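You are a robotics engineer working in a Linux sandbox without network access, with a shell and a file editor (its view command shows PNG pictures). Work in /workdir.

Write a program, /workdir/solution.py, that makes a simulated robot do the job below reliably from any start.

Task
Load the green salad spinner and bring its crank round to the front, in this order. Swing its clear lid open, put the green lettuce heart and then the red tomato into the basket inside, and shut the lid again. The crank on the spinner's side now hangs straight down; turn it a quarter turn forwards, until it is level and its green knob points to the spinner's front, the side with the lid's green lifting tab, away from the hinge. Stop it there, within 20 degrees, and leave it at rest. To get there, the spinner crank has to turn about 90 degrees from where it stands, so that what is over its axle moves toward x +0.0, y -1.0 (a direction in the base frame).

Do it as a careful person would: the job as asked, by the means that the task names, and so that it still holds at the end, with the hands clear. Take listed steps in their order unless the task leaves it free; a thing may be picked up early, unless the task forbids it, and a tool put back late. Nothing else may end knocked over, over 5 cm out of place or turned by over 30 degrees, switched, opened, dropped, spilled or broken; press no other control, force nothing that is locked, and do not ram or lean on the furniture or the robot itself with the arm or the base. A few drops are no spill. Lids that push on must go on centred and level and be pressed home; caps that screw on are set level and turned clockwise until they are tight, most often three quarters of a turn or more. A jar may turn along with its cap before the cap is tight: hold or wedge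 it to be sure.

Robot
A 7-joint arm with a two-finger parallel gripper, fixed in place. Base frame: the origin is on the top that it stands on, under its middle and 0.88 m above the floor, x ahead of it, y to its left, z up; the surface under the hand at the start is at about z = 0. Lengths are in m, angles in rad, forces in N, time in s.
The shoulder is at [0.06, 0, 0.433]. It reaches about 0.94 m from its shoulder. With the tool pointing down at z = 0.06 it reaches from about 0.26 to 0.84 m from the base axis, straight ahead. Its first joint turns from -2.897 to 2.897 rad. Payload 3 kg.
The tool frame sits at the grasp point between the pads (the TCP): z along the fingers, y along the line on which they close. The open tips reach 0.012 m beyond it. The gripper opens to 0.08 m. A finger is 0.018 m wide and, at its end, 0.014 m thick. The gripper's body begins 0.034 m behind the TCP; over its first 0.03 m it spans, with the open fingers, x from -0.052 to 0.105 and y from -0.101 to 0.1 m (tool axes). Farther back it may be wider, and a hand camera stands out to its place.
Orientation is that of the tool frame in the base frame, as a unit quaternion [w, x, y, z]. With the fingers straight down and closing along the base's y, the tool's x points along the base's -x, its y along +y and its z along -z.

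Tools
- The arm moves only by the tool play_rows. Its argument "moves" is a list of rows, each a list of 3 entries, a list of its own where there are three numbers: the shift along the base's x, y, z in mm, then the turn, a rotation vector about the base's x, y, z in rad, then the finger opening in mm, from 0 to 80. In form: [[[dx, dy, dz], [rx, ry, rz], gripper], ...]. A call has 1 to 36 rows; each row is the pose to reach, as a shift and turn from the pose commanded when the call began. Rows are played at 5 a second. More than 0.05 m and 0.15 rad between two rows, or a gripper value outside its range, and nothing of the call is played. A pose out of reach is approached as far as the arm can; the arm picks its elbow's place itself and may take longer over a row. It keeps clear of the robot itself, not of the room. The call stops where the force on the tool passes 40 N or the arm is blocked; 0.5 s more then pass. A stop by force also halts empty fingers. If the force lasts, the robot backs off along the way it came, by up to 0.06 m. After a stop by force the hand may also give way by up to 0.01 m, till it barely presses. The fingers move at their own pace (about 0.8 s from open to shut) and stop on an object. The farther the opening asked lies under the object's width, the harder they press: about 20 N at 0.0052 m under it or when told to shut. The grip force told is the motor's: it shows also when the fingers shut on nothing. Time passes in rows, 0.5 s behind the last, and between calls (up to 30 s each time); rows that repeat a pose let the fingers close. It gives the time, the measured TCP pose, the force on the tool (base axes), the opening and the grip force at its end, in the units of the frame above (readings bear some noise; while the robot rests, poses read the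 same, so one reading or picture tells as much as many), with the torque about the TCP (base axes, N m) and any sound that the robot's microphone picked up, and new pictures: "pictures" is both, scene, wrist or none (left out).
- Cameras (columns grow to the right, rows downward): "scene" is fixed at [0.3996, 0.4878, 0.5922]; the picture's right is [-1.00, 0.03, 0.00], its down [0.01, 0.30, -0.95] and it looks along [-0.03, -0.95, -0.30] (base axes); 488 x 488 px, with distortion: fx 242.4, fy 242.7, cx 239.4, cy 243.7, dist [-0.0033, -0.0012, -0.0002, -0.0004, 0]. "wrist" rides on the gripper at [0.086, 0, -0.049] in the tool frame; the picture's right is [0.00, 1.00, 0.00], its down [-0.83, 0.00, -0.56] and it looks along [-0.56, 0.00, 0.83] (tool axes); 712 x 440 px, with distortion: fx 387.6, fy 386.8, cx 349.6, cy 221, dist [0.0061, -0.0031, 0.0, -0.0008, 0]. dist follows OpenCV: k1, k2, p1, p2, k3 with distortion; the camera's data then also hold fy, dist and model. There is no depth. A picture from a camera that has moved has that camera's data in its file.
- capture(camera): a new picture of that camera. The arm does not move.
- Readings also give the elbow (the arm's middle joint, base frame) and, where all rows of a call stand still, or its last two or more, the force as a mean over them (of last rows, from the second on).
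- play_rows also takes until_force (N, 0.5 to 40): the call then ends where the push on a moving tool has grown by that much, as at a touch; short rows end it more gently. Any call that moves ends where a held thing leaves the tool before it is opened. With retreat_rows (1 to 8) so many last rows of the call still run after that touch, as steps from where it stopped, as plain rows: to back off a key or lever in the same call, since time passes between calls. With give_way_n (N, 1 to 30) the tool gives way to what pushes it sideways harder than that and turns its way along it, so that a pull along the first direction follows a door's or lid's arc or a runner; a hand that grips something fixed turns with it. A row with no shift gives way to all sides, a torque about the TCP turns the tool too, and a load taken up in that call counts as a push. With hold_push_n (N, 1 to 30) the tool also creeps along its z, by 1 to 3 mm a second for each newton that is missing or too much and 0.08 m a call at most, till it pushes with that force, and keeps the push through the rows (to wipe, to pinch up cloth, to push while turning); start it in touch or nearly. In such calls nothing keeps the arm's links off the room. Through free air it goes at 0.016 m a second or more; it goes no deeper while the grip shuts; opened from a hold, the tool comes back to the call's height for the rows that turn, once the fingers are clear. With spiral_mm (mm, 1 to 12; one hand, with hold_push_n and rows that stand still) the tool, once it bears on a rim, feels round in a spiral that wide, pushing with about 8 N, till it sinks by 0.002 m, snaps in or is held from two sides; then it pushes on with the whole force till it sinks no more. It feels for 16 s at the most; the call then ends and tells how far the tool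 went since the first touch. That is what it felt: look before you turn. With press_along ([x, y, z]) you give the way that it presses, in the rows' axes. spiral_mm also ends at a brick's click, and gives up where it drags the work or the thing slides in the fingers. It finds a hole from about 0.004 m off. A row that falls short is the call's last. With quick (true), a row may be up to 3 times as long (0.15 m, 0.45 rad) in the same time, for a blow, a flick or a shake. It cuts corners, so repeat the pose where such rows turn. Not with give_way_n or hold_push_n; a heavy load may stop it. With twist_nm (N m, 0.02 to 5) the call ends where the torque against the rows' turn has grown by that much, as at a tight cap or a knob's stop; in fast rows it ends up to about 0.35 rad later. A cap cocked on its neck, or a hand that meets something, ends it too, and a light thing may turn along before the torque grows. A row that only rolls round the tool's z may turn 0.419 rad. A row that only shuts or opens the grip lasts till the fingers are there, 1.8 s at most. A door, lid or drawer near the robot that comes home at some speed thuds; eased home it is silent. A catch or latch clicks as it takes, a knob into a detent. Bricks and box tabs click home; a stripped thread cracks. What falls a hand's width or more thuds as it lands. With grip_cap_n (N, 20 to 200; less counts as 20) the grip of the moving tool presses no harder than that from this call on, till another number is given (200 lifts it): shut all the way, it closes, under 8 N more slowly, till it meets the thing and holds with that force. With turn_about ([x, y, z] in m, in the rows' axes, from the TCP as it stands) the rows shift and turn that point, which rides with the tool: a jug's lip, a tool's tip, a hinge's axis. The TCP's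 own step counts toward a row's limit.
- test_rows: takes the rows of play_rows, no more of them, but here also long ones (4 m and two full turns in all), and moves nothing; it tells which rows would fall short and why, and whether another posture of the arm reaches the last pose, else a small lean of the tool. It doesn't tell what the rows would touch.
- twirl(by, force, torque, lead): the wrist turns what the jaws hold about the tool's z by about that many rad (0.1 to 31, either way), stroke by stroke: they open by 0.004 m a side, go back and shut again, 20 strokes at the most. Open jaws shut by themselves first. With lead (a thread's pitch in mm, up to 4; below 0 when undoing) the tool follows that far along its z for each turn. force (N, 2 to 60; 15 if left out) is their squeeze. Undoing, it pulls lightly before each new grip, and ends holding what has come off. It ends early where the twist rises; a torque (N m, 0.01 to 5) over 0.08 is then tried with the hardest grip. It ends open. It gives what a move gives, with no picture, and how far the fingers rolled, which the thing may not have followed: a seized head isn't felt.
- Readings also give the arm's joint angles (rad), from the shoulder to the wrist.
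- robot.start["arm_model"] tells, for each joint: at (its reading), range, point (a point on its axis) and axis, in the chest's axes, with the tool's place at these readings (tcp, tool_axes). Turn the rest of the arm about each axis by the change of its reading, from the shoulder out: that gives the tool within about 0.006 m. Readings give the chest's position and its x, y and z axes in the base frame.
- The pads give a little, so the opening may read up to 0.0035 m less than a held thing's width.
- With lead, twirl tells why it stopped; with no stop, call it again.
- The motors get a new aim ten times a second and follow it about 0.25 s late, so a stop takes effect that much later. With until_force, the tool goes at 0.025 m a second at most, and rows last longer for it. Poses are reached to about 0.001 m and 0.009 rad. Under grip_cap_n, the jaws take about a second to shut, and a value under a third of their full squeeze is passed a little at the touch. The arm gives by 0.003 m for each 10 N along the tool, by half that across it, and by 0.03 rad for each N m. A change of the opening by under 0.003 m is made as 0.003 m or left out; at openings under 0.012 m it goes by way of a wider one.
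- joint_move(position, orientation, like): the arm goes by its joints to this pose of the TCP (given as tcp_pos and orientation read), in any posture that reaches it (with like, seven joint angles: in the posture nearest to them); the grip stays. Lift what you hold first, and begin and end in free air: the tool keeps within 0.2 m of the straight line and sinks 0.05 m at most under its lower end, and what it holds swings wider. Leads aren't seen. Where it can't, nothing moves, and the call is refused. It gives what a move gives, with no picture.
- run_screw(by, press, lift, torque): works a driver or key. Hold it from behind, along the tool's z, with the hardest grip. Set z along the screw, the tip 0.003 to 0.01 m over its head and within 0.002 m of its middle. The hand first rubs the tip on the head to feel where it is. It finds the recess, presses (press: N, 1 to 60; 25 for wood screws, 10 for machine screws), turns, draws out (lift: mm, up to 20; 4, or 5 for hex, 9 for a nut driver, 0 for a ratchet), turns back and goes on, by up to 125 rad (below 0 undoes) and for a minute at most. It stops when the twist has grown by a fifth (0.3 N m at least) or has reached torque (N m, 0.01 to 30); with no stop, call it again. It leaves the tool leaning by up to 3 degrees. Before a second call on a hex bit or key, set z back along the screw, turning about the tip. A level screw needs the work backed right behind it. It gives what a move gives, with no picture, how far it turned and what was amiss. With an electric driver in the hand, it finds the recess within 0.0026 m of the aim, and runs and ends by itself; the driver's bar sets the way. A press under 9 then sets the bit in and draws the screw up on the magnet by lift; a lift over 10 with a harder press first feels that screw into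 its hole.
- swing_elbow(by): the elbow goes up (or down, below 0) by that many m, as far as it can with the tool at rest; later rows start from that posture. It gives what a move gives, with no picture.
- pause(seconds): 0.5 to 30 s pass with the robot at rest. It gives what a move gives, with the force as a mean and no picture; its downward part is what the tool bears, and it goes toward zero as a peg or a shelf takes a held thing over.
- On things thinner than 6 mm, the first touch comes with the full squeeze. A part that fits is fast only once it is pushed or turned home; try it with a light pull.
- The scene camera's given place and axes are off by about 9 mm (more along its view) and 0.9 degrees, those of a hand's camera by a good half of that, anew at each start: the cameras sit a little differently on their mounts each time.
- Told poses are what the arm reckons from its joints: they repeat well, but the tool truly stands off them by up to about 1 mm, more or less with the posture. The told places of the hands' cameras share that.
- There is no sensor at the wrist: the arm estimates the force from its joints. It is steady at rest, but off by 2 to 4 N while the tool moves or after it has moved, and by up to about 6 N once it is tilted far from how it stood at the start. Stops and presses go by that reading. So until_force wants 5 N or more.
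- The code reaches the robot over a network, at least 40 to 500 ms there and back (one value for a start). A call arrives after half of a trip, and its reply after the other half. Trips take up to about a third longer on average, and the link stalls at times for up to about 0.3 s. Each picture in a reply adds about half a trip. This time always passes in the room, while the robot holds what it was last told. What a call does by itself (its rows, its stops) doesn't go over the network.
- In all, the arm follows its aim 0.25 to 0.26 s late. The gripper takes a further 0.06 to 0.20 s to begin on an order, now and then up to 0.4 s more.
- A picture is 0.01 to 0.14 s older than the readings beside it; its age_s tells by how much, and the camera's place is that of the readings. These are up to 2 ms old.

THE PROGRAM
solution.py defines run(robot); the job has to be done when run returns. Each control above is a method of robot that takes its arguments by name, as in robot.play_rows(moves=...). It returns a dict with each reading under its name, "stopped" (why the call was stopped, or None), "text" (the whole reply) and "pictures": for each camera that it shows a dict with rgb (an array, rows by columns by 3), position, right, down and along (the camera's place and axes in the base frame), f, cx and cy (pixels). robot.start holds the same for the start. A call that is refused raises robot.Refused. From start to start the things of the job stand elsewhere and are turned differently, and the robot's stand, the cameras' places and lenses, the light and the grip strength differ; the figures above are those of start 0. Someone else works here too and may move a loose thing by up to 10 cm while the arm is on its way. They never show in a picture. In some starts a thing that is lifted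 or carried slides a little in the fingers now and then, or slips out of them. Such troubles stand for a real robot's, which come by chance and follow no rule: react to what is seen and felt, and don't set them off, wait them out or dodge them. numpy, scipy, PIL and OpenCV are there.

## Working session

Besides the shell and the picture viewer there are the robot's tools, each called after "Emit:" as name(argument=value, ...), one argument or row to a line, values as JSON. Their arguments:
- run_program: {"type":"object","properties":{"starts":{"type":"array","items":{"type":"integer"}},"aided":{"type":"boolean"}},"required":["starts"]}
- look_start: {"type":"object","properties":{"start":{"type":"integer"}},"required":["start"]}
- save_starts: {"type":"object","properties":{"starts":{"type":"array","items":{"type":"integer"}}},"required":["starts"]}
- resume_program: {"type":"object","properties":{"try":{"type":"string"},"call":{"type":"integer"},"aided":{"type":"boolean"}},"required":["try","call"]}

Start 0 reads:
time: 0.0
tcp_pos: [-0.0721, -0.4044, 0.6599]
orientation: [0.0, 0.001, 1.0, 0.0]
wrist_force: [0.0, 0.0, 0.0]
moment: [0.0, 0.0, 0.0]
finger_gap: 0.0799
finger_force: 0.2
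joint angles: [-1.789, -0.379, -0.073, 1.876, -0.028, 1.642, -1.857]
elbow: [0.063, 0.0409, 0.7569]
chest position: [-0.0002, -0.0001, 0.433]
chest axes: [[1.0, -0.0002, 0.0], [0.0002, 1.0, 0.0], [0.0, 0.0, 1.0]]
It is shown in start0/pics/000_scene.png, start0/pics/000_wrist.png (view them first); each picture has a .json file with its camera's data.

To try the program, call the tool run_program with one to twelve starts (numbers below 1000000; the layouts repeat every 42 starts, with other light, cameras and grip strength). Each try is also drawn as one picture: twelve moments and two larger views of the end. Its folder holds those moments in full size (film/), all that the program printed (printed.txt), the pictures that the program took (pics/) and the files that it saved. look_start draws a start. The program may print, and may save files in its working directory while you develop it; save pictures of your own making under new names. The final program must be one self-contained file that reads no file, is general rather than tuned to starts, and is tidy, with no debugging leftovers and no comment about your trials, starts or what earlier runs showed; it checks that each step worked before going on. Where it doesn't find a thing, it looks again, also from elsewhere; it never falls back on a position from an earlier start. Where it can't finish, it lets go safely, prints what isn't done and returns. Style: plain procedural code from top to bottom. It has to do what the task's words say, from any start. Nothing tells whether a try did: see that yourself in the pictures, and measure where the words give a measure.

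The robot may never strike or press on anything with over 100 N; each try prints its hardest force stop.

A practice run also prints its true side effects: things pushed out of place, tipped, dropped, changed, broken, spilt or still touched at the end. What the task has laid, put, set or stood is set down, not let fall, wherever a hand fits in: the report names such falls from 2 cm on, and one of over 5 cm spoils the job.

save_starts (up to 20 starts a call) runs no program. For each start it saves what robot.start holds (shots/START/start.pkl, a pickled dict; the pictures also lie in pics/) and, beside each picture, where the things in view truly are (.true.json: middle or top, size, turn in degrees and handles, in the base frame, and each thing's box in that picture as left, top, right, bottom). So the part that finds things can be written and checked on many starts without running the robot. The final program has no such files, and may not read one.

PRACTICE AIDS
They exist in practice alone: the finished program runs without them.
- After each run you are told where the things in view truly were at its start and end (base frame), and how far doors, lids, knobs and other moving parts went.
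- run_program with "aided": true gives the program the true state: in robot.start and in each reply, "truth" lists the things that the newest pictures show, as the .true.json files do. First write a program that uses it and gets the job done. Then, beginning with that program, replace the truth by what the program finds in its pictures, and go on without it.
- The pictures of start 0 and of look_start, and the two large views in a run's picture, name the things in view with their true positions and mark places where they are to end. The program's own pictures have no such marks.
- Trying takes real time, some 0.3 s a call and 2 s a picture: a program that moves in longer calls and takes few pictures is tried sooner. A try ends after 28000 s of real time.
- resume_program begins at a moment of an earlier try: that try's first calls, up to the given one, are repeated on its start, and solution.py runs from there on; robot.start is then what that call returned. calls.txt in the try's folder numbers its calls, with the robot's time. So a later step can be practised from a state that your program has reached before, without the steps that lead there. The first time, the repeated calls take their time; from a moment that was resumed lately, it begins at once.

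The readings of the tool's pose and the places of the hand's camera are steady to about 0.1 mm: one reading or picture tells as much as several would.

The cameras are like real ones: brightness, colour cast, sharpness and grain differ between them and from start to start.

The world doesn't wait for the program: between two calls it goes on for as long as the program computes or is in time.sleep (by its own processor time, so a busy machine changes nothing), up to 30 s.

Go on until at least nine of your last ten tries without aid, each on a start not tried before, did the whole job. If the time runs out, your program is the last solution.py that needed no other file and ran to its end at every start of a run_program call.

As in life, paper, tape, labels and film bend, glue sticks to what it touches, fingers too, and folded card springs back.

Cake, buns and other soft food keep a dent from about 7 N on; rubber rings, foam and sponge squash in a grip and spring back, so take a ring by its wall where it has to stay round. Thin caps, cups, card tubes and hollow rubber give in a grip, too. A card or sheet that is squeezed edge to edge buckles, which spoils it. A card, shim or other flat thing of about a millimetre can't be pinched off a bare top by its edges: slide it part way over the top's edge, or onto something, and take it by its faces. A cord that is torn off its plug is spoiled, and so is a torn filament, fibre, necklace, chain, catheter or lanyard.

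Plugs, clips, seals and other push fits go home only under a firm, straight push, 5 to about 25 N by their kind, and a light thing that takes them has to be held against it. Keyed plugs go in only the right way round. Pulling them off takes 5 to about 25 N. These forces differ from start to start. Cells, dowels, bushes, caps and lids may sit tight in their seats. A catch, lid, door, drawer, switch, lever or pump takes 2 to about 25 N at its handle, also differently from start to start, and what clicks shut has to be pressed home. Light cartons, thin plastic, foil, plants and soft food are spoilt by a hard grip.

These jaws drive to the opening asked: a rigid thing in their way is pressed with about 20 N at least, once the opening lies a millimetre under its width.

```bash
cd /workdir; ls -laR . | head -50; cat start0/pics/*.json; nproc; python3 -c "import cv2, scipy, numpy; print(cv2.__version__, scipy.__version__, numpy.__version__)"
```

```text
.:
total 16
drwxr-xr-x  4 agent agent 4096 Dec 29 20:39 .
drwxr-xr-x 22 root  root  4096 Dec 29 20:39 ..
drwxr-xr-x  2 agent agent 4096 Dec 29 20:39 pics
drwxr-xr-x  3 agent agent 4096 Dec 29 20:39 start0

./pics:
total 8
drwxr-xr-x 2 agent agent 4096 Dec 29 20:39 .
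drwxr-xr-x 4 agent agent 4096 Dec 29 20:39 ..

./start0:
total 12
drwxr-xr-x 3 agent agent 4096 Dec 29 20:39 .
drwxr-xr-x 4 agent agent 4096 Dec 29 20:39 ..
drwxr-xr-x 2 agent agent 4096 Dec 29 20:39 pics

./start0/pics:
total 764
drwxr-xr-x 2 agent agent   4096 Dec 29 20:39 .
drwxr-xr-x 3 agent agent   4096 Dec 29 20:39 ..
-rw-r--r-- 1 agent agent    279 Jan  1  1970 000_scene.json
-rw-r--r-- 1 agent agent 350848 Jan  1  1970 000_scene.png
-rw-r--r-- 1 agent agent    274 Jan  1  1970 000_wrist.json
-rw-r--r-- 1 agent agent 411172 Jan  1  1970 000_wrist.png
{"position": [0.3996, 0.4878, 0.5922], "right": [-0.9995, 0.0327, 0.0], "down": [0.0098, 0.2992, -0.9541], "along": [-0.0312, -0.9536, -0.2994], "f": 242.4, "cx": 239.4, "cy": 243.7, "fy": 242.7, "dist": [-0.0033, -0.0012, -0.0002, -0.0004, 0], "model": "radial", "age_s": 0.042}{"position": [-0.1585, -0.4029, 0.7093], "right": [0.0015, 1.0, 0.0003], "down": [0.8277, -0.0014, 0.5611], "along": [0.5611, -0.0006, -0.8277], "f": 387.6, "cx": 349.6, "cy": 221.0, "fy": 386.8, "dist": [0.0061, -0.0031, 0.0, -0.0008, 0], "model": "radial", "age_s": 0.021}2
4.12.0 1.16.1 2.3.5
```

View /workdir/start0/pics/000_scene.png

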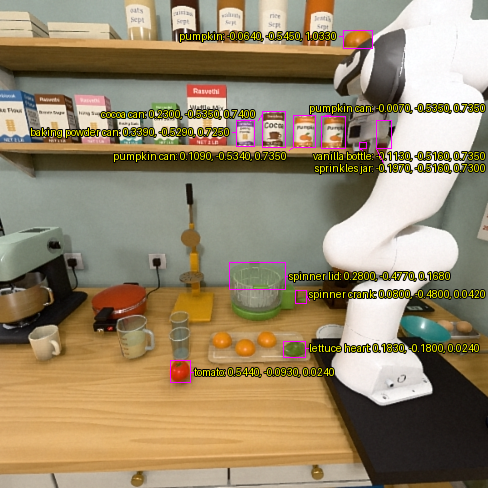

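View /workdir/start0/pics/000_wrist.png

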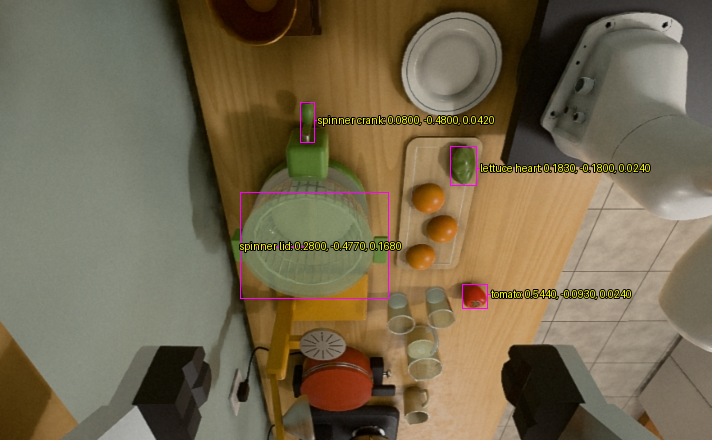

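Emit:
save_starts(
  starts=[0,1,2,3,4,5,6,7,8,9,10,11,12,13,14,15,16,17,18,19],
)

```text
shots/0: start.pkl, pics/000_scene.true.json, pics/000_wrist.true.json
shots/1: start.pkl, pics/000_scene.true.json, pics/000_wrist.true.json
shots/2: start.pkl, pics/000_scene.true.json, pics/000_wrist.true.json
shots/3: start.pkl, pics/000_scene.true.json, pics/000_wrist.true.json
shots/4: start.pkl, pics/000_scene.true.json, pics/000_wrist.true.json
shots/5: start.pkl, pics/000_scene.true.json, pics/000_wrist.true.json
shots/6: start.pkl, pics/000_scene.true.json, pics/000_wrist.true.json
shots/7: start.pkl, pics/000_scene.true.json, pics/000_wrist.true.json
shots/8: start.pkl, pics/000_scene.true.json, pics/000_wrist.true.json
shots/9: start.pkl, pics/000_scene.true.json, pics/000_wrist.true.json
shots/10: start.pkl, pics/000_scene.true.json, pics/000_wrist.true.json
shots/11: start.pkl, pics/000_scene.true.json, pics/000_wrist.true.json
shots/12: start.pkl, pics/000_scene.true.json, pics/000_wrist.true.json
shots/13: start.pkl, pics/000_scene.true.json, pics/000_wrist.true.json
shots/14: start.pkl, pics/000_scene.true.json, pics/000_wrist.true.json
shots/15: start.pkl, pics/000_scene.true.json, pics/000_wrist.true.json
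shots/16: start.pkl, pics/000_scene.true.json, pics/000_wrist.true.json
shots/17: start.pkl, pics/000_scene.true.json, pics/000_wrist.true.json
shots/18: start.pkl, pics/000_scene.true.json, pics/000_wrist.true.json
shots/19: start.pkl, pics/000_scene.true.json, pics/000_wrist.true.json
```

```bash
cd /workdir; ls -R shots/0; cat shots/0/pics/*.true.json; python3 -c "
import pickle
d=pickle.load(open('shots/0/start.pkl','rb'))
for k,v in d.items():
    if k=='pictures':
        for c,p in v.items(): print(c,{a:(b if a!='rgb' else b.shape) for a,b in p.items()})
    else: print(k,v)
"
```

```text
shots/0:
pics
start.pkl

shots/0/pics:
000_scene.json
000_scene.png
000_scene.true.json
000_wrist.json
000_wrist.png
000_wrist.true.json
{"time_s": 0.0, "things": [{"name": "spinner lid", "centre": [0.28, -0.477, 0.168], "handles": [[0.28, -0.346, 0.166]], "moves": "turns", "axis": [1.0, 0.0, 0.0], "pivot": [0.28, -0.605, 0.165], "now": -0.0, "shut_open": [0.0, 100.0], "box": [229, 262, 285, 289]}, {"name": "lettuce heart", "centre": [0.183, -0.18, 0.024], "size": [0.081, 0.05, 0.034], "yaw": -175.0, "tilt": 8, "foot_top_z": [0.001, 0.047], "box": [283, 341, 305, 357]}, {"name": "tomato", "centre": [0.544, -0.093, 0.024], "size": [0.06, 0.06, 0.05], "yaw": 118.0, "tilt": 6, "foot_top_z": [-0.006, 0.053], "box": [170, 360, 190, 382]}, {"name": "spinner crank", "centre": [0.08, -0.48, 0.042], "handles": [[0.07, -0.48, 0.032]], "moves": "turns", "axis": [1.0, 0.0, 0.0], "pivot": [0.11, -0.48, 0.074], "now": 90.0, "shut_open": [0.0, 360.0], "box": [295, 290, 306, 303]}, {"name": "vanilla bottle", "centre": [-0.113, -0.516, 0.735], "size": [0.04, 0.039, 0.11], "yaw": 175.0, "tilt": 0, "foot_top_z": [0.68, 0.79], "box": [359, 142, 366, 148]}, {"name": "pumpkin can", "centre": [-0.007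, -0.535, 0.735], "size": [0.074, 0.074, 0.11], "yaw": -175.0, "tilt": 0, "foot_top_z": [0.68, 0.79], "box": [321, 116, 345, 148]}, {"name": "sprinkles jar", "centre": [-0.197, -0.516, 0.73], "size": [0.044, 0.044, 0.1], "yaw": -180.0, "tilt": 0, "foot_top_z": [0.68, 0.78], "box": [376, 120, 391, 148]}, {"name": "pumpkin can", "centre": [0.109, -0.534, 0.735], "size": [0.074, 0.074, 0.11], "yaw": -176.0, "tilt": 0, "foot_top_z": [0.68, 0.79], "box": [293, 115, 315, 147]}, {"name": "cocoa can", "centre": [0.23, -0.535, 0.74], "size": [0.08, 0.08, 0.12], "yaw": -179.0, "tilt": 0, "foot_top_z": [0.68, 0.8], "box": [262, 111, 285, 147]}, {"name": "pumpkin", "centre": [-0.064, -0.545, 1.033], "size": [0.1, 0.1, 0.068], "yaw": -177.0, "tilt": 6, "foot_top_z": [0.992, 1.073], "box": [343, 30, 372, 48]}, {"name": "baking powder can", "centre": [0.339, -0.529, 0.725], "size": [0.066, 0.066, 0.09], "yaw": 177.0, "tilt": 0, "foot_top_z": [0.68, 0.77], "box": [236, 120, 254, 146]}]}{"time_s": 0.0, "things": [{"name": "spinner lid", "centre": [0.28, -0.477, 0.168], "handles": [[0.28, -0.346, 0.166]], "moves": "turns", "axis": [1.0, 0.0, 0.0], "pivot": [0.28, -0.605, 0.165], "now": -0.0, "shut_open": [0.0, 100.0], "box": [240, 192, 388, 298]}, {"name": "lettuce heart", "centre": [0.183, -0.18, 0.024], "size": [0.081, 0.05, 0.034], "yaw": -175.0, "tilt": 8, "foot_top_z": [0.001, 0.047], "box": [450, 146, 476, 185]}, {"name": "tomato", "centre": [0.544, -0.093, 0.024], "size": [0.06, 0.06, 0.05], "yaw": 118.0, "tilt": 6, "foot_top_z": [-0.006, 0.053], "box": [462, 284, 487, 308]}, {"name": "spinner crank", "centre": [0.08, -0.48, 0.042], "handles": [[0.07, -0.48, 0.032]], "moves": "turns", "axis": [1.0, 0.0, 0.0], "pivot": [0.11, -0.48, 0.074], "now": 90.0, "shut_open": [0.0, 360.0], "box":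 [300, 102, 314, 142]}, {"name": "vanilla bottle", "centre": [-0.113, -0.516, 0.735], "size": [0.04, 0.039, 0.11], "yaw": 175.0, "tilt": 0, "foot_top_z": [0.68, 0.79]}, {"name": "pumpkin can", "centre": [-0.007, -0.535, 0.735], "size": [0.074, 0.074, 0.11], "yaw": -175.0, "tilt": 0, "foot_top_z": [0.68, 0.79]}, {"name": "sprinkles jar", "centre": [-0.197, -0.516, 0.73], "size": [0.044, 0.044, 0.1], "yaw": -180.0, "tilt": 0, "foot_top_z": [0.68, 0.78]}, {"name": "pumpkin can", "centre": [0.109, -0.534, 0.735], "size": [0.074, 0.074, 0.11], "yaw": -176.0, "tilt": 0, "foot_top_z": [0.68, 0.79]}, {"name": "cocoa can", "centre": [0.23, -0.535, 0.74], "size": [0.08, 0.08, 0.12], "yaw": -179.0, "tilt": 0, "foot_top_z": [0.68, 0.8]}, {"name": "pumpkin", "centre": [-0.064, -0.545, 1.033], "size": [0.1, 0.1, 0.068], "yaw": -177.0, "tilt": 6, "foot_top_z": [0.992, 1.073]}, {"name": "baking powder can", "centre": [0.339, -0.529, 0.725], "size": [0.066, 0.066, 0.09], "yaw": 177.0, "tilt": 0, "foot_top_z": [0.68, 0.77]}]}stopped None
text time: 0.0
tcp_pos: [-0.0721, -0.4044, 0.6599]
orientation: [0.0, 0.001, 1.0, 0.0]
wrist_force: [0.0, 0.0, 0.0]
moment: [0.0, 0.0, 0.0]
finger_gap: 0.0799
finger_force: 0.2
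joint angles: [-1.789, -0.379, -0.073, 1.876, -0.028, 1.642, -1.857]
elbow: [0.063, 0.0409, 0.7569]
chest position: [-0.0002, -0.0001, 0.433]
chest axes: [[1.0, -0.0002, 0.0], [0.0002, 1.0, 0.0], [0.0, 0.0, 1.0]]
time 0.0
tcp_pos [-0.0721, -0.4044, 0.6599]
orientation [0.0, 0.001, 1.0, 0.0]
wrist_force [0.0, 0.0, 0.0]
moment [0.0, 0.0, 0.0]
finger_gap 0.0799
finger_force 0.2
joint angles [-1.789, -0.379, -0.073, 1.876, -0.028, 1.642, -1.857]
elbow [0.063, 0.0409, 0.7569]
chest position [-0.0002, -0.0001, 0.433]
chest axes [[1.0, -0.0002, 0.0], [0.0002, 1.0, 0.0], [0.0, 0.0, 1.0]]
scene {'position': array([0.3996, 0.4878, 0.5922]), 'right': array([-0.9995,  0.0327,  0.    ]), 'down': array([ 0.0098,  0.2992, -0.9541]), 'along': array([-0.0312, -0.9536, -0.2994]), 'f': 242.4, 'cx': 239.4, 'cy': 243.7, 'fy': 242.7, 'dist': array([-0.0033, -0.0012, -0.0002, -0.0004,  0.    ]), 'model': 'radial', 'age_s': 0.042, 'rgb': (488, 488, 3)}
wrist {'position': array([-0.1585, -0.4029,  0.7093]), 'right': array([1.5e-03, 1.0e+00, 3.0e-04]), 'down': array([ 0.8277, -0.0014,  0.5611]), 'along': array([ 5.611e-01, -6.000e-04, -8.277e-01]), 'f': 387.6, 'cx': 349.6, 'cy': 221.0, 'fy': 386.8, 'dist': array([ 0.0061, -0.0031,  0.    , -0.0008,  0.    ]), 'model': 'radial', 'age_s': 0.021, 'rgb': (440, 712, 3)}
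arm_model {'at': [-1.78984, -0.37856, -0.07313, 1.87623, -0.02758, 1.64323, -1.85773], 'range': [[-2.86234, 2.86234], [-1.72788, 1.72788], [-2.86234, 2.86234], [0.10472, 3.03687], [-2.86234, 2.86234], [-0.57596, 3.12414], [-3.64774, 2.07694]], 'point': [[0.06, 0.0, 0.0], [0.06, 0.0, 0.0], [0.0854, 0.114, 0.2937], [0.0629, 0.0407, 0.3241], [-0.0467, -0.3201, 0.434], [-0.0467, -0.3201, 0.434], [-0.0718, -0.4044, 0.327]], 'axis': [[0.0, 0.0, 1.0], [0.9761, -0.2173, 0.0], [0.0803, 0.3608, 0.9292], [0.9588, -0.2829, 0.027], [-0.2842, -0.9561, 0.0722], [0.9585, -0.285, -0.0005], [-0.0004, 0.0003, -1.0]], 'slides': [False, False, False, False, False, False, False], 'tcp': [-0.0718, -0.4044, 0.227], 'tool_axes': [[-1.0, 0.002, 0.0004], [0.002, 1.0, 0.0003], [-0.0004, 0.0003, -1.0]]}
```

Emit:
save_starts(
  starts=[20,21,22,23,24,25,26,27,28,29,30,31,32,33,34,35,36,37,38,39],
)

```text
shots/20: start.pkl, pics/000_scene.true.json, pics/000_wrist.true.json
shots/21: start.pkl, pics/000_scene.true.json, pics/000_wrist.true.json
shots/22: start.pkl, pics/000_scene.true.json, pics/000_wrist.true.json
shots/23: start.pkl, pics/000_scene.true.json, pics/000_wrist.true.json
shots/24: start.pkl, pics/000_scene.true.json, pics/000_wrist.true.json
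shots/25: start.pkl, pics/000_scene.true.json, pics/000_wrist.true.json
shots/26: start.pkl, pics/000_scene.true.json, pics/000_wrist.true.json
shots/27: start.pkl, pics/000_scene.true.json, pics/000_wrist.true.json
shots/28: start.pkl, pics/000_scene.true.json, pics/000_wrist.true.json
shots/29: start.pkl, pics/000_scene.true.json, pics/000_wrist.true.json
shots/30: start.pkl, pics/000_scene.true.json, pics/000_wrist.true.json
shots/31: start.pkl, pics/000_scene.true.json, pics/000_wrist.true.json
shots/32: start.pkl, pics/000_scene.true.json, pics/000_wrist.true.json
shots/33: start.pkl, pics/000_scene.true.json, pics/000_wrist.true.json
shots/34: start.pkl, pics/000_scene.true.json, pics/000_wrist.true.json
shots/35: start.pkl, pics/000_scene.true.json, pics/000_wrist.true.json
shots/36: start.pkl, pics/000_scene.true.json, pics/000_wrist.true.json
shots/37: start.pkl, pics/000_scene.true.json, pics/000_wrist.true.json
shots/38: start.pkl, pics/000_scene.true.json, pics/000_wrist.true.json
shots/39: start.pkl, pics/000_scene.true.json, pics/000_wrist.true.json
```

Emit:
save_starts(
  starts=[40,41,42,43,44,45],
)

```text
shots/40: start.pkl, pics/000_scene.true.json, pics/000_wrist.true.json
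shots/41: start.pkl, pics/000_scene.true.json, pics/000_wrist.true.json
shots/42: start.pkl, pics/000_scene.true.json, pics/000_wrist.true.json
shots/43: start.pkl, pics/000_scene.true.json, pics/000_wrist.true.json
shots/44: start.pkl, pics/000_scene.true.json, pics/000_wrist.true.json
shots/45: start.pkl, pics/000_scene.true.json, pics/000_wrist.true.json
```

```bash
cd /workdir; cat > tab.py <<'E'
import pickle,json
for s in range(46):
    d=pickle.load(open(f'shots/{s}/start.pkl','rb'))
    T={}
    for c in('scene','wrist'):
        for t in json.load(open(f'shots/{s}/pics/000_{c}.true.json'))['things']:
            T.setdefault(t['name'],{}).update(t)
            if 'box' in t: T[t['name']]['v']=T[t['name']].get('v','')+c[0]
    L=T.get('spinner lid',{});C=T.get('spinner crank',{})
    print(s,'tcp',d['tcp_pos'],d['orientation'],'scene',d['pictures']['scene']['position'])
    print('   lid',L.get('centre'),L.get('handles'),L.get('pivot'),L.get('axis'),L.get('now'),L.get('shut_open'),L.get('v'),'crank',C.get('handles'),C.get('pivot'),C.get('axis'),C.get('now'),C.get('v'))
    for n in('lettuce heart','tomato'):
        t=T.get(n,{});print('   ',n,t.get('centre'),t.get('size'),t.get('yaw'),t.get('tilt'),t.get('v'),end='')
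    print()
E
python3 tab.py
```

```text
0 tcp [-0.0721, -0.4044, 0.6599] [0.0, 0.001, 1.0, 0.0] scene [0.3996 0.4878 0.5922]
   lid [0.28, -0.477, 0.168] [[0.28, -0.346, 0.166]] [0.28, -0.605, 0.165] [1.0, 0.0, 0.0] -0.0 [0.0, 100.0] sw crank [[0.07, -0.48, 0.032]] [0.11, -0.48, 0.074] [1.0, 0.0, 0.0] 90.0 sw
    lettuce heart [0.183, -0.18, 0.024] [0.081, 0.05, 0.034] -175.0 8 sw    tomato [0.544, -0.093, 0.024] [0.06, 0.06, 0.05] 118.0 6 sw
1 tcp [-0.1279, -0.3821, 0.555] [0.0, 0.0, 1.0, 0.001] scene [0.2207 0.6379 0.5919]
   lid [0.23, -0.477, 0.168] [[0.23, -0.346, 0.166]] [0.23, -0.605, 0.165] [1.0, 0.0, 0.0] -0.0 [0.0, 100.0] sw crank [[0.02, -0.48, 0.032]] [0.06, -0.48, 0.074] [1.0, 0.0, 0.0] 90.0 w
    lettuce heart [0.133, -0.18, 0.024] [0.081, 0.05, 0.034] -175.0 8 sw    tomato [0.49, -0.001, 0.024] [0.06, 0.06, 0.05] 164.0 6 sw
2 tcp [-0.0306, -0.3346, 0.5937] [0.0, 0.0, 1.0, -0.001] scene [0.3943 0.4899 0.5909]
   lid [0.28, -0.477, 0.168] [[0.28, -0.346, 0.166]] [0.28, -0.605, 0.165] [1.0, 0.0, 0.0] -0.0 [0.0, 100.0] sw crank [[0.07, -0.48, 0.032]] [0.11, -0.48, 0.074] [1.0, 0.0, 0.0] 90.0 sw
    lettuce heart [0.183, -0.18, 0.024] [0.081, 0.05, 0.034] -175.0 8 sw    tomato [0.282, 0.076, 0.024] [0.06, 0.06, 0.05] -25.0 6 sw
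3 tcp [-0.0709, -0.3283, 0.659] [0.0, 0.0, 1.0, 0.0] scene [0.3987 0.4882 0.5914]
   lid [0.28, -0.477, 0.168] [[0.28, -0.346, 0.166]] [0.28, -0.605, 0.165] [1.0, 0.0, 0.0] -0.0 [0.0, 100.0] sw crank [[0.07, -0.48, 0.032]] [0.11, -0.48, 0.074] [1.0, 0.0, 0.0] 90.0 sw
    lettuce heart [0.183, -0.18, 0.024] [0.081, 0.05, 0.034] -175.0 8 sw    tomato [0.489, 0.015, 0.024] [0.06, 0.06, 0.05] 141.0 6 sw
4 tcp [0.3082, -0.3747, 0.5812] [0.0, 0.001, 1.0, 0.0] scene [0.3951 0.4896 0.5904]
   lid [0.28, -0.477, 0.168] [[0.28, -0.346, 0.166]] [0.28, -0.605, 0.165] [1.0, 0.0, 0.0] -0.0 [0.0, 100.0] sw crank [[0.07, -0.48, 0.032]] [0.11, -0.48, 0.074] [1.0, 0.0, 0.0] 90.0 s
    lettuce heart [0.183, -0.18, 0.024] [0.081, 0.05, 0.034] -175.0 8 s    tomato [0.286, 0.067, 0.024] [0.06, 0.06, 0.05] -151.0 6 sw
5 tcp [0.219, -0.3472, 0.5585] [0.0, 0.0, 1.0, 0.0] scene [0.4013 0.4896 0.7487]
   lid [0.28, -0.477, 0.168] [[0.28, -0.346, 0.166]] [0.28, -0.605, 0.165] [1.0, 0.0, 0.0] -0.0 [0.0, 100.0] sw crank [[0.07, -0.48, 0.032]] [0.11, -0.48, 0.074] [1.0, 0.0, 0.0] 90.0 s
    lettuce heart [0.183, -0.18, 0.024] [0.081, 0.05, 0.034] -175.0 8 sw    tomato [0.531, 0.093, 0.024] [0.06, 0.06, 0.05] -87.0 6 sw
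6 tcp [-0.0455, -0.3331, 0.6325] [0.0, 0.001, 1.0, 0.0] scene [0.3965 0.4889 0.5906]
   lid [0.28, -0.477, 0.168] [[0.28, -0.346, 0.166]] [0.28, -0.605, 0.165] [1.0, 0.0, 0.0] -0.0 [0.0, 100.0] sw crank [[0.07, -0.48, 0.032]] [0.11, -0.48, 0.074] [1.0, 0.0, 0.0] 90.0 sw
    lettuce heart [0.183, -0.18, 0.024] [0.081, 0.05, 0.034] -175.0 8 sw    tomato [0.498, -0.081, 0.024] [0.06, 0.06, 0.05] -159.0 6 sw
7 tcp [0.3426, -0.1759, 0.6582] [0.0, 0.0, 1.0, 0.0] scene [0.3941 0.6401 0.7505]
   lid [0.23, -0.477, 0.168] [[0.23, -0.346, 0.166]] [0.23, -0.605, 0.165] [1.0, 0.0, 0.0] -0.0 [0.0, 100.0] sw crank [[0.02, -0.48, 0.032]] [0.06, -0.48, 0.074] [1.0, 0.0, 0.0] 90.0 s
    lettuce heart [0.133, -0.18, 0.024] [0.081, 0.05, 0.034] -175.0 8 s    tomato [0.441, -0.016, 0.024] [0.06, 0.06, 0.05] 129.0 6 sw
8 tcp [0.2189, -0.3471, 0.5769] [0.0, 0.0, 1.0, 0.0] scene [0.4034 0.6389 0.5907]
   lid [0.28, -0.477, 0.168] [[0.28, -0.346, 0.166]] [0.28, -0.605, 0.165] [1.0, 0.0, 0.0] -0.0 [0.0, 100.0] sw crank [[0.07, -0.48, 0.032]] [0.11, -0.48, 0.074] [1.0, 0.0, 0.0] 90.0 s
    lettuce heart [0.183, -0.18, 0.024] [0.081, 0.05, 0.034] -175.0 8 sw    tomato [0.373, 0.016, 0.024] [0.06, 0.06, 0.05] -54.0 6 sw
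9 tcp [0.1726, -0.3723, 0.5864] [0.0, 0.0, 1.0, 0.0] scene [0.4031 0.6391 0.7502]
   lid [0.33, -0.477, 0.168] [[0.33, -0.346, 0.166]] [0.33, -0.605, 0.165] [1.0, 0.0, 0.0] -0.0 [0.0, 100.0] sw crank [[0.12, -0.48, 0.032]] [0.16, -0.48, 0.074] [1.0, 0.0, 0.0] 90.0 sw
    lettuce heart [0.233, -0.18, 0.024] [0.081, 0.05, 0.034] -175.0 8 sw    tomato [0.468, -0.015, 0.024] [0.06, 0.06, 0.05] 62.0 6 sw
10 tcp [0.3941, -0.1149, 0.612] [0.0, 0.0, 1.0, 0.0] scene [ 0.2232 -0.4906  0.748 ]
   lid [0.477, -0.12, 0.168] [[0.346, -0.12, 0.166]] [0.605, -0.12, 0.165] [0.0, 1.0, 0.0] -0.0 [0.0, 100.0] sw crank [[0.48, -0.33, 0.032]] [0.48, -0.29, 0.074] [0.0, 1.0, 0.0] 90.0 sw
    lettuce heart [0.18, -0.217, 0.024] [0.081, 0.05, 0.034] -85.0 8 s    tomato [0.074, -0.227, 0.024] [0.06, 0.06, 0.05] -52.0 6 s
11 tcp [-0.06, -0.3753, 0.6572] [0.001, 0.0, 1.0, 0.0] scene [0.3996 0.4879 0.5918]
   lid [0.33, -0.477, 0.168] [[0.33, -0.346, 0.166]] [0.33, -0.605, 0.165] [1.0, 0.0, 0.0] -0.0 [0.0, 100.0] sw crank [[0.12, -0.48, 0.032]] [0.16, -0.48, 0.074] [1.0, 0.0, 0.0] 90.0 sw
    lettuce heart [0.233, -0.18, 0.024] [0.081, 0.05, 0.034] -175.0 8 sw    tomato [0.565, -0.04, 0.024] [0.06, 0.06, 0.05] 32.0 6 sw
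12 tcp [-0.0377, -0.3338, 0.6527] [0.0, 0.0, 1.0, 0.0] scene [0.3949 0.489  0.592 ]
   lid [0.33, -0.477, 0.168] [[0.33, -0.346, 0.166]] [0.33, -0.605, 0.165] [1.0, 0.0, 0.0] -0.0 [0.0, 100.0] sw crank [[0.12, -0.48, 0.032]] [0.16, -0.48, 0.074] [1.0, 0.0, 0.0] 90.0 sw
    lettuce heart [0.233, -0.18, 0.024] [0.081, 0.05, 0.034] -175.0 8 sw    tomato [0.272, -0.029, 0.024] [0.06, 0.06, 0.05] -82.0 6 sw
13 tcp [0.4268, -0.1772, 0.5908] [0.0, 0.0, 1.0, 0.0] scene [0.2244 0.6386 0.5923]
   lid [0.28, -0.477, 0.168] [[0.28, -0.346, 0.166]] [0.28, -0.605, 0.165] [1.0, 0.0, 0.0] -0.0 [0.0, 100.0] sw crank [[0.07, -0.48, 0.032]] [0.11, -0.48, 0.074] [1.0, 0.0, 0.0] 90.0 s
    lettuce heart [0.183, -0.18, 0.024] [0.081, 0.05, 0.034] -175.0 8 s    tomato [0.519, 0.035, 0.024] [0.06, 0.06, 0.05] -31.0 6 sw
14 tcp [-0.0782, -0.3264, 0.625] [0.0, 0.0, 1.0, 0.001] scene [0.3949 0.4893 0.5913]
   lid [0.28, -0.477, 0.168] [[0.28, -0.346, 0.166]] [0.28, -0.605, 0.165] [1.0, 0.0, 0.0] -0.0 [0.0, 100.0] sw crank [[0.07, -0.48, 0.032]] [0.11, -0.48, 0.074] [1.0, 0.0, 0.0] 90.0 sw
    lettuce heart [0.183, -0.18, 0.024] [0.081, 0.05, 0.034] -175.0 8 sw    tomato [0.325, 0.003, 0.024] [0.06, 0.06, 0.05] -157.0 6 sw
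15 tcp [-0.0291, -0.3347, 0.611] [0.0, -0.001, 1.0, 0.0] scene [0.3985 0.4884 0.5909]
   lid [0.28, -0.477, 0.168] [[0.28, -0.346, 0.166]] [0.28, -0.605, 0.165] [1.0, 0.0, 0.0] -0.0 [0.0, 100.0] sw crank [[0.07, -0.48, 0.032]] [0.11, -0.48, 0.074] [1.0, 0.0, 0.0] 90.0 sw
    lettuce heart [0.183, -0.18, 0.024] [0.081, 0.05, 0.034] -175.0 8 sw    tomato [0.329, 0.076, 0.024] [0.06, 0.06, 0.05] -24.0 6 sw
16 tcp [0.3112, -0.372, 0.6308] [0.0, 0.0, 1.0, 0.0] scene [0.4032 0.4887 0.591 ]
   lid [0.28, -0.477, 0.168] [[0.28, -0.346, 0.166]] [0.28, -0.605, 0.165] [1.0, 0.0, 0.0] -0.0 [0.0, 100.0] sw crank [[0.07, -0.48, 0.032]] [0.11, -0.48, 0.074] [1.0, 0.0, 0.0] 90.0 s
    lettuce heart [0.183, -0.18, 0.024] [0.081, 0.05, 0.034] -175.0 8 s    tomato [0.438, 0.075, 0.024] [0.06, 0.06, 0.05] -60.0 6 sw
17 tcp [0.3151, 0.2815, 0.6461] [0.0, 0.0, 1.0, 0.0] scene [ 0.4013 -0.4879  0.5922]
   lid [0.477, 0.28, 0.168] [[0.346, 0.28, 0.166]] [0.605, 0.28, 0.165] [0.0, 1.0, 0.0] -0.0 [0.0, 100.0] sw crank [[0.48, 0.07, 0.032]] [0.48, 0.11, 0.074] [0.0, 1.0, 0.0] 90.0 sw
    lettuce heart [0.18, 0.183, 0.024] [0.081, 0.05, 0.034] -85.0 8 s    tomato [0.008, 0.529, 0.024] [0.06, 0.06, 0.05] -49.0 6 s
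18 tcp [0.0844, -0.3253, 0.5755] [-0.001, 0.0, 1.0, 0.0] scene [0.3945 0.4899 0.5903]
   lid [0.28, -0.477, 0.168] [[0.28, -0.346, 0.166]] [0.28, -0.605, 0.165] [1.0, 0.0, 0.0] -0.0 [0.0, 100.0] sw crank [[0.07, -0.48, 0.032]] [0.11, -0.48, 0.074] [1.0, 0.0, 0.0] 90.0 sw
    lettuce heart [0.183, -0.18, 0.024] [0.081, 0.05, 0.034] -175.0 8 sw    tomato [0.39, 0.006, 0.024] [0.06, 0.06, 0.05] 138.0 6 sw
19 tcp [0.4209, -0.1442, 0.6232] [0.0, 0.0, 1.0, 0.0] scene [ 0.0563 -0.6411  0.7492]
   lid [0.477, -0.12, 0.168] [[0.346, -0.12, 0.166]] [0.605, -0.12, 0.165] [0.0, 1.0, 0.0] -0.0 [0.0, 100.0] sw crank [[0.48, -0.33, 0.032]] [0.48, -0.29, 0.074] [0.0, 1.0, 0.0] 90.0 sw
    lettuce heart [0.18, -0.217, 0.024] [0.081, 0.05, 0.034] -85.0 8 s    tomato [-0.005, -0.182, 0.024] [0.06, 0.06, 0.05] -132.0 6 s
20 tcp [0.1467, -0.3837, 0.656] [0.0, 0.0, 1.0, 0.0] scene [0.397  0.6386 0.7512]
   lid [0.23, -0.477, 0.168] [[0.23, -0.346, 0.166]] [0.23, -0.605, 0.165] [1.0, 0.0, 0.0] -0.0 [0.0, 100.0] sw crank [[0.02, -0.48, 0.032]] [0.06, -0.48, 0.074] [1.0, 0.0, 0.0] 90.0 s
    lettuce heart [0.133, -0.18, 0.024] [0.081, 0.05, 0.034] -175.0 8 sw    tomato [0.245, -0.01, 0.024] [0.06, 0.06, 0.05] -97.0 6 sw
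21 tcp [0.0292, -0.335, 0.5549] [0.002, 0.001, 1.0, 0.001] scene [0.3995 0.4892 0.7492]
   lid [0.33, -0.477, 0.168] [[0.33, -0.346, 0.166]] [0.33, -0.605, 0.165] [1.0, 0.0, 0.0] -0.0 [0.0, 100.0] sw crank [[0.12, -0.48, 0.032]] [0.16, -0.48, 0.074] [1.0, 0.0, 0.0] 90.0 sw
    lettuce heart [0.233, -0.18, 0.024] [0.081, 0.05, 0.034] -175.0 8 sw    tomato [0.629, -0.004, 0.024] [0.06, 0.06, 0.05] 51.0 6 sw
22 tcp [0.2631, -0.3154, 0.6063] [0.0, 0.001, 1.0, 0.0] scene [ 0.0573 -0.6425  0.7487]
   lid [0.477, -0.12, 0.168] [[0.346, -0.12, 0.166]] [0.605, -0.12, 0.165] [0.0, 1.0, 0.0] -0.0 [0.0, 100.0] sw crank [[0.48, -0.33, 0.032]] [0.48, -0.29, 0.074] [0.0, 1.0, 0.0] 90.0 sw
    lettuce heart [0.18, -0.217, 0.024] [0.081, 0.05, 0.034] -85.0 8 s    tomato [0.006, -0.217, 0.024] [0.06, 0.06, 0.05] -177.0 6 s
23 tcp [0.2593, -0.2898, 0.6245] [-0.001, 0.002, 1.0, 0.0] scene [0.3993 0.6382 0.751 ]
   lid [0.28, -0.477, 0.168] [[0.28, -0.346, 0.166]] [0.28, -0.605, 0.165] [1.0, 0.0, 0.0] -0.0 [0.0, 100.0] sw crank [[0.07, -0.48, 0.032]] [0.11, -0.48, 0.074] [1.0, 0.0, 0.0] 90.0 s
    lettuce heart [0.183, -0.18, 0.024] [0.081, 0.05, 0.034] -175.0 8 sw    tomato [0.494, -0.07, 0.024] [0.06, 0.06, 0.05] -171.0 6 sw
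24 tcp [0.184, -0.3668, 0.6107] [0.0, -0.001, 1.0, 0.0] scene [0.3938 0.6406 0.5901]
   lid [0.28, -0.477, 0.168] [[0.28, -0.346, 0.166]] [0.28, -0.605, 0.165] [1.0, 0.0, 0.0] -0.0 [0.0, 100.0] sw crank [[0.07, -0.48, 0.032]] [0.11, -0.48, 0.074] [1.0, 0.0, 0.0] 90.0 s
    lettuce heart [0.183, -0.18, 0.024] [0.081, 0.05, 0.034] -175.0 8 sw    tomato [0.407, 0.061, 0.024] [0.06, 0.06, 0.05] 13.0 6 sw
25 tcp [0.4764, -0.143, 0.6532] [-0.001, 0.0, 1.0, 0.0] scene [0.2224 0.6381 0.5921]
   lid [0.28, -0.477, 0.168] [[0.28, -0.346, 0.166]] [0.28, -0.605, 0.165] [1.0, 0.0, 0.0] -0.0 [0.0, 100.0] s crank [[0.07, -0.48, 0.032]] [0.11, -0.48, 0.074] [1.0, 0.0, 0.0] 90.0 s
    lettuce heart [0.183, -0.18, 0.024] [0.081, 0.05, 0.034] -175.0 8 s    tomato [0.228, 0.061, 0.024] [0.06, 0.06, 0.05] -121.0 6 s
26 tcp [-0.0686, -0.3283, 0.5875] [0.0, 0.0, 1.0, 0.001] scene [0.3983 0.4884 0.5908]
   lid [0.23, -0.477, 0.168] [[0.23, -0.346, 0.166]] [0.23, -0.605, 0.165] [1.0, 0.0, 0.0] -0.0 [0.0, 100.0] sw crank [[0.02, -0.48, 0.032]] [0.06, -0.48, 0.074] [1.0, 0.0, 0.0] 90.0 sw
    lettuce heart [0.133, -0.18, 0.024] [0.081, 0.05, 0.034] -175.0 8 sw    tomato [0.494, 0.004, 0.024] [0.06, 0.06, 0.05] 135.0 6 sw
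27 tcp [0.3874, 0.007, 0.5635] [0.0, 0.0, 1.0, 0.0] scene [0.2248 0.4899 0.5899]
   lid [0.535, -0.14, 0.168] [[0.443, -0.047, 0.166]] [0.626, -0.23, 0.165] [0.71, 0.71, 0.0] -0.0 [0.0, 100.0] sw crank [[0.389, -0.29, 0.032]] [0.417, -0.262, 0.074] [0.71, 0.71, 0.0] 90.0 sw
    lettuce heart [0.256, 0.002, 0.024] [0.081, 0.05, 0.034] -130.0 8 s    tomato [0.184, 0.166, 0.024] [0.06, 0.06, 0.05] -40.0 6 s
28 tcp [0.4492, -0.2722, 0.6616] [-0.001, 0.0, 1.0, 0.0] scene [0.2242 0.4892 0.5908]
   lid [0.33, -0.477, 0.168] [[0.33, -0.346, 0.166]] [0.33, -0.605, 0.165] [1.0, 0.0, 0.0] -0.0 [0.0, 100.0] sw crank [[0.12, -0.48, 0.032]] [0.16, -0.48, 0.074] [1.0, 0.0, 0.0] 90.0 s
    lettuce heart [0.233, -0.18, 0.024] [0.081, 0.05, 0.034] -175.0 8 s    tomato [0.292, 0.087, 0.024] [0.06, 0.06, 0.05] 128.0 6 s
29 tcp [0.0778, -0.3268, 0.592] [-0.001, 0.0, 1.0, 0.001] scene [0.396  0.6396 0.7498]
   lid [0.23, -0.477, 0.168] [[0.23, -0.346, 0.166]] [0.23, -0.605, 0.165] [1.0, 0.0, 0.0] -0.0 [0.0, 100.0] sw crank [[0.02, -0.48, 0.032]] [0.06, -0.48, 0.074] [1.0, 0.0, 0.0] 90.0 sw
    lettuce heart [0.133, -0.18, 0.024] [0.081, 0.05, 0.034] -175.0 8 sw    tomato [0.518, -0.038, 0.024] [0.06, 0.06, 0.05] -109.0 6 sw
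30 tcp [0.0656, -0.3295, 0.6385] [-0.001, 0.0, 1.0, 0.001] scene [0.3999 0.488  0.5916]
   lid [0.23, -0.477, 0.168] [[0.23, -0.346, 0.166]] [0.23, -0.605, 0.165] [1.0, 0.0, 0.0] -0.0 [0.0, 100.0] sw crank [[0.02, -0.48, 0.032]] [0.06, -0.48, 0.074] [1.0, 0.0, 0.0] 90.0 sw
    lettuce heart [0.133, -0.18, 0.024] [0.081, 0.05, 0.034] -175.0 8 sw    tomato [0.45, -0.067, 0.024] [0.06, 0.06, 0.05] 132.0 6 sw
31 tcp [-0.0321, -0.3345, 0.5831] [-0.001, 0.0, 1.0, 0.0] scene [0.3995 0.4882 0.5902]
   lid [0.33, -0.477, 0.168] [[0.33, -0.346, 0.166]] [0.33, -0.605, 0.165] [1.0, 0.0, 0.0] -0.0 [0.0, 100.0] sw crank [[0.12, -0.48, 0.032]] [0.16, -0.48, 0.074] [1.0, 0.0, 0.0] 90.0 sw
    lettuce heart [0.233, -0.18, 0.024] [0.081, 0.05, 0.034] -175.0 8 sw    tomato [0.541, 0.062, 0.024] [0.06, 0.06, 0.05] 96.0 6 sw
32 tcp [-0.0113, -0.3356, 0.6301] [0.0, 0.002, 1.0, 0.0] scene [0.399  0.4882 0.5912]
   lid [0.28, -0.477, 0.168] [[0.28, -0.346, 0.166]] [0.28, -0.605, 0.165] [1.0, 0.0, 0.0] -0.0 [0.0, 100.0] sw crank [[0.07, -0.48, 0.032]] [0.11, -0.48, 0.074] [1.0, 0.0, 0.0] 90.0 sw
    lettuce heart [0.183, -0.18, 0.024] [0.081, 0.05, 0.034] -175.0 8 sw    tomato [0.436, 0.031, 0.024] [0.06, 0.06, 0.05] -142.0 6 sw
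33 tcp [0.0505, -0.332, 0.6023] [0.0, 0.0, 1.0, 0.0] scene [0.3982 0.6376 0.5934]
   lid [0.33, -0.477, 0.168] [[0.33, -0.346, 0.166]] [0.33, -0.605, 0.165] [1.0, 0.0, 0.0] -0.0 [0.0, 100.0] sw crank [[0.12, -0.48, 0.032]] [0.16, -0.48, 0.074] [1.0, 0.0, 0.0] 90.0 sw
    lettuce heart [0.233, -0.18, 0.024] [0.081, 0.05, 0.034] -175.0 8 sw    tomato [0.48, -0.087, 0.024] [0.06, 0.06, 0.05] -39.0 6 sw
34 tcp [-0.0527, -0.3802, 0.5568] [0.0, 0.0, 1.0, 0.0] scene [0.3971 0.4888 0.5908]
   lid [0.33, -0.477, 0.168] [[0.33, -0.346, 0.166]] [0.33, -0.605, 0.165] [1.0, 0.0, 0.0] -0.0 [0.0, 100.0] sw crank [[0.12, -0.48, 0.032]] [0.16, -0.48, 0.074] [1.0, 0.0, 0.0] 90.0 sw
    lettuce heart [0.233, -0.18, 0.024] [0.081, 0.05, 0.034] -175.0 8 sw    tomato [0.588, -0.101, 0.024] [0.06, 0.06, 0.05] 95.0 6 sw
35 tcp [-0.0123, -0.336, 0.6148] [0.0, 0.0, 1.0, -0.001] scene [0.3939 0.4907 0.7497]
   lid [0.33, -0.477, 0.168] [[0.33, -0.346, 0.166]] [0.33, -0.605, 0.165] [1.0, 0.0, 0.0] -0.0 [0.0, 100.0] sw crank [[0.12, -0.48, 0.032]] [0.16, -0.48, 0.074] [1.0, 0.0, 0.0] 90.0 sw
    lettuce heart [0.233, -0.18, 0.024] [0.081, 0.05, 0.034] -175.0 8 sw    tomato [0.344, 0.016, 0.024] [0.06, 0.06, 0.05] 10.0 6 sw
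36 tcp [0.3698, -0.1784, 0.5653] [0.0, 0.0, 1.0, 0.0] scene [ 0.3993 -0.6384  0.5905]
   lid [0.477, -0.12, 0.168] [[0.346, -0.12, 0.166]] [0.605, -0.12, 0.165] [0.0, 1.0, 0.0] -0.0 [0.0, 100.0] sw crank [[0.48, -0.33, 0.032]] [0.48, -0.29, 0.074] [0.0, 1.0, 0.0] 90.0 sw
    lettuce heart [0.18, -0.217, 0.024] [0.081, 0.05, 0.034] -85.0 8 s    tomato [0.087, -0.209, 0.024] [0.06, 0.06, 0.05] -159.0 6 s
37 tcp [0.2175, -0.336, 0.5623] [0.0, 0.001, 1.0, 0.0] scene [0.3961 0.6386 0.5919]
   lid [0.33, -0.477, 0.168] [[0.33, -0.346, 0.166]] [0.33, -0.605, 0.165] [1.0, 0.0, 0.0] -0.0 [0.0, 100.0] sw crank [[0.12, -0.48, 0.032]] [0.16, -0.48, 0.074] [1.0, 0.0, 0.0] 90.0 s
    lettuce heart [0.233, -0.18, 0.024] [0.081, 0.05, 0.034] -175.0 8 sw    tomato [0.5, 0.005, 0.024] [0.06, 0.06, 0.05] -142.0 6 sw
38 tcp [0.358, -0.3585, 0.6571] [-0.001, 0.001, 1.0, 0.0] scene [0.2208 0.4883 0.591 ]
   lid [0.33, -0.477, 0.168] [[0.33, -0.346, 0.166]] [0.33, -0.605, 0.165] [1.0, 0.0, 0.0] -0.0 [0.0, 100.0] sw crank [[0.12, -0.48, 0.032]] [0.16, -0.48, 0.074] [1.0, 0.0, 0.0] 90.0 s
    lettuce heart [0.233, -0.18, 0.024] [0.081, 0.05, 0.034] -175.0 8 s    tomato [0.345, 0.09, 0.024] [0.06, 0.06, 0.05] -121.0 6 sw
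39 tcp [0.3956, 0.1722, 0.658] [0.0, 0.0, 1.0, 0.0] scene [0.0568 0.6402 0.5914]
   lid [0.5, -0.175, 0.168] [[0.407, -0.082, 0.166]] [0.59, -0.265, 0.165] [0.71, 0.71, 0.0] -0.0 [0.0, 100.0] sw crank [[0.354, -0.325, 0.032]] [0.382, -0.297, 0.074] [0.71, 0.71, 0.0] 90.0 sw
    lettuce heart [0.221, -0.033, 0.024] [0.081, 0.05, 0.034] -130.0 8 s    tomato [0.263, 0.252, 0.024] [0.06, 0.06, 0.05] 152.0 6 s
40 tcp [0.2187, -0.312, 0.6521] [0.0, 0.0, 1.0, 0.0] scene [0.3966 0.489  0.7504]
   lid [0.28, -0.477, 0.168] [[0.28, -0.346, 0.166]] [0.28, -0.605, 0.165] [1.0, 0.0, 0.0] -0.0 [0.0, 100.0] sw crank [[0.07, -0.48, 0.032]] [0.11, -0.48, 0.074] [1.0, 0.0, 0.0] 90.0 s
    lettuce heart [0.183, -0.18, 0.024] [0.081, 0.05, 0.034] -175.0 8 sw    tomato [0.229, -0.039, 0.024] [0.06, 0.06, 0.05] 21.0 6 sw
41 tcp [0.3641, -0.3246, 0.6326] [0.0, 0.0, 1.0, 0.0] scene [0.3998 0.6379 0.7519]
   lid [0.33, -0.477, 0.168] [[0.33, -0.346, 0.166]] [0.33, -0.605, 0.165] [1.0, 0.0, 0.0] -0.0 [0.0, 100.0] sw crank [[0.12, -0.48, 0.032]] [0.16, -0.48, 0.074] [1.0, 0.0, 0.0] 90.0 s
    lettuce heart [0.233, -0.18, 0.024] [0.081, 0.05, 0.034] -175.0 8 s    tomato [0.395, 0.028, 0.024] [0.06, 0.06, 0.05] -4.0 6 sw
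42 tcp [0.3262, -0.3594, 0.652] [0.0, 0.0, 1.0, 0.0] scene [0.4019 0.6387 0.7502]
   lid [0.28, -0.477, 0.168] [[0.28, -0.346, 0.166]] [0.28, -0.605, 0.165] [1.0, 0.0, 0.0] -0.0 [0.0, 100.0] sw crank [[0.07, -0.48, 0.032]] [0.11, -0.48, 0.074] [1.0, 0.0, 0.0] 90.0 s
    lettuce heart [0.183, -0.18, 0.024] [0.081, 0.05, 0.034] -175.0 8 s    tomato [0.544, -0.093, 0.024] [0.06, 0.06, 0.05] 118.0 6 sw
43 tcp [-0.1112, -0.3171, 0.5912] [0.0, 0.001, 1.0, 0.0] scene [0.2208 0.6376 0.5928]
   lid [0.23, -0.477, 0.168] [[0.23, -0.346, 0.166]] [0.23, -0.605, 0.165] [1.0, 0.0, 0.0] -0.0 [0.0, 100.0] sw crank [[0.02, -0.48, 0.032]] [0.06, -0.48, 0.074] [1.0, 0.0, 0.0] 90.0 sw
    lettuce heart [0.133, -0.18, 0.024] [0.081, 0.05, 0.034] -175.0 8 sw    tomato [0.49, -0.001, 0.024] [0.06, 0.06, 0.05] 164.0 6 sw
44 tcp [0.3213, -0.3167, 0.5744] [0.001, -0.001, 1.0, 0.0] scene [0.2202 0.4885 0.5903]
   lid [0.28, -0.477, 0.168] [[0.28, -0.346, 0.166]] [0.28, -0.605, 0.165] [1.0, 0.0, 0.0] -0.0 [0.0, 100.0] sw crank [[0.07, -0.48, 0.032]] [0.11, -0.48, 0.074] [1.0, 0.0, 0.0] 90.0 s
    lettuce heart [0.183, -0.18, 0.024] [0.081, 0.05, 0.034] -175.0 8 s    tomato [0.282, 0.077, 0.024] [0.06, 0.06, 0.05] -25.0 6 sw
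45 tcp [0.3423, -0.3022, 0.5964] [0.0, 0.0, 1.0, 0.0] scene [0.4003 0.638  0.7516]
   lid [0.28, -0.477, 0.168] [[0.28, -0.346, 0.166]] [0.28, -0.605, 0.165] [1.0, 0.0, 0.0] -0.0 [0.0, 100.0] sw crank [[0.07, -0.48, 0.032]] [0.11, -0.48, 0.074] [1.0, 0.0, 0.0] 90.0 s
    lettuce heart [0.183, -0.18, 0.024] [0.081, 0.05, 0.034] -175.0 8 s    tomato [0.489, 0.015, 0.024] [0.06, 0.06, 0.05] 141.0 6 sw
```

```bash
cd /workdir; mkdir -p my; cat > mont.py <<'E'
import pickle,sys,numpy as np,cv2
def mont(ims,cols):
    h=max(i.shape[0] for i in ims);w=max(i.shape[1] for i in ims)
    rows=(len(ims)+cols-1)//cols
    M=np.zeros((rows*h,cols*w,3),np.uint8)
    for k,i in enumerate(ims):
        M[k//cols*h:k//cols*h+i.shape[0],k%cols*w:k%cols*w+i.shape[1]]=i
    return M
if __name__=='__main__':
    cam=sys.argv[1];out=sys.argv[2];cols=int(sys.argv[3])
    ims=[]
    for s in sys.argv[4:]:
        d=pickle.load(open(f'shots/{s}/start.pkl','rb'))
        i=d['pictures'][cam]['rgb'][:,:,::-1].copy()
        cv2.putText(i,s,(5,20),0,0.7,(0,0,255),2);ims.append(i)
    cv2.imwrite(out,mont(ims,cols))
E
python3 mont.py scene my/m1.png 3 1 5 10 17 19 27 36 39 25; python3 mont.py wrist my/m2.png 3 1 4 5 10 17 19 27 36 39 25 21 18
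```

```text
(no output)
```

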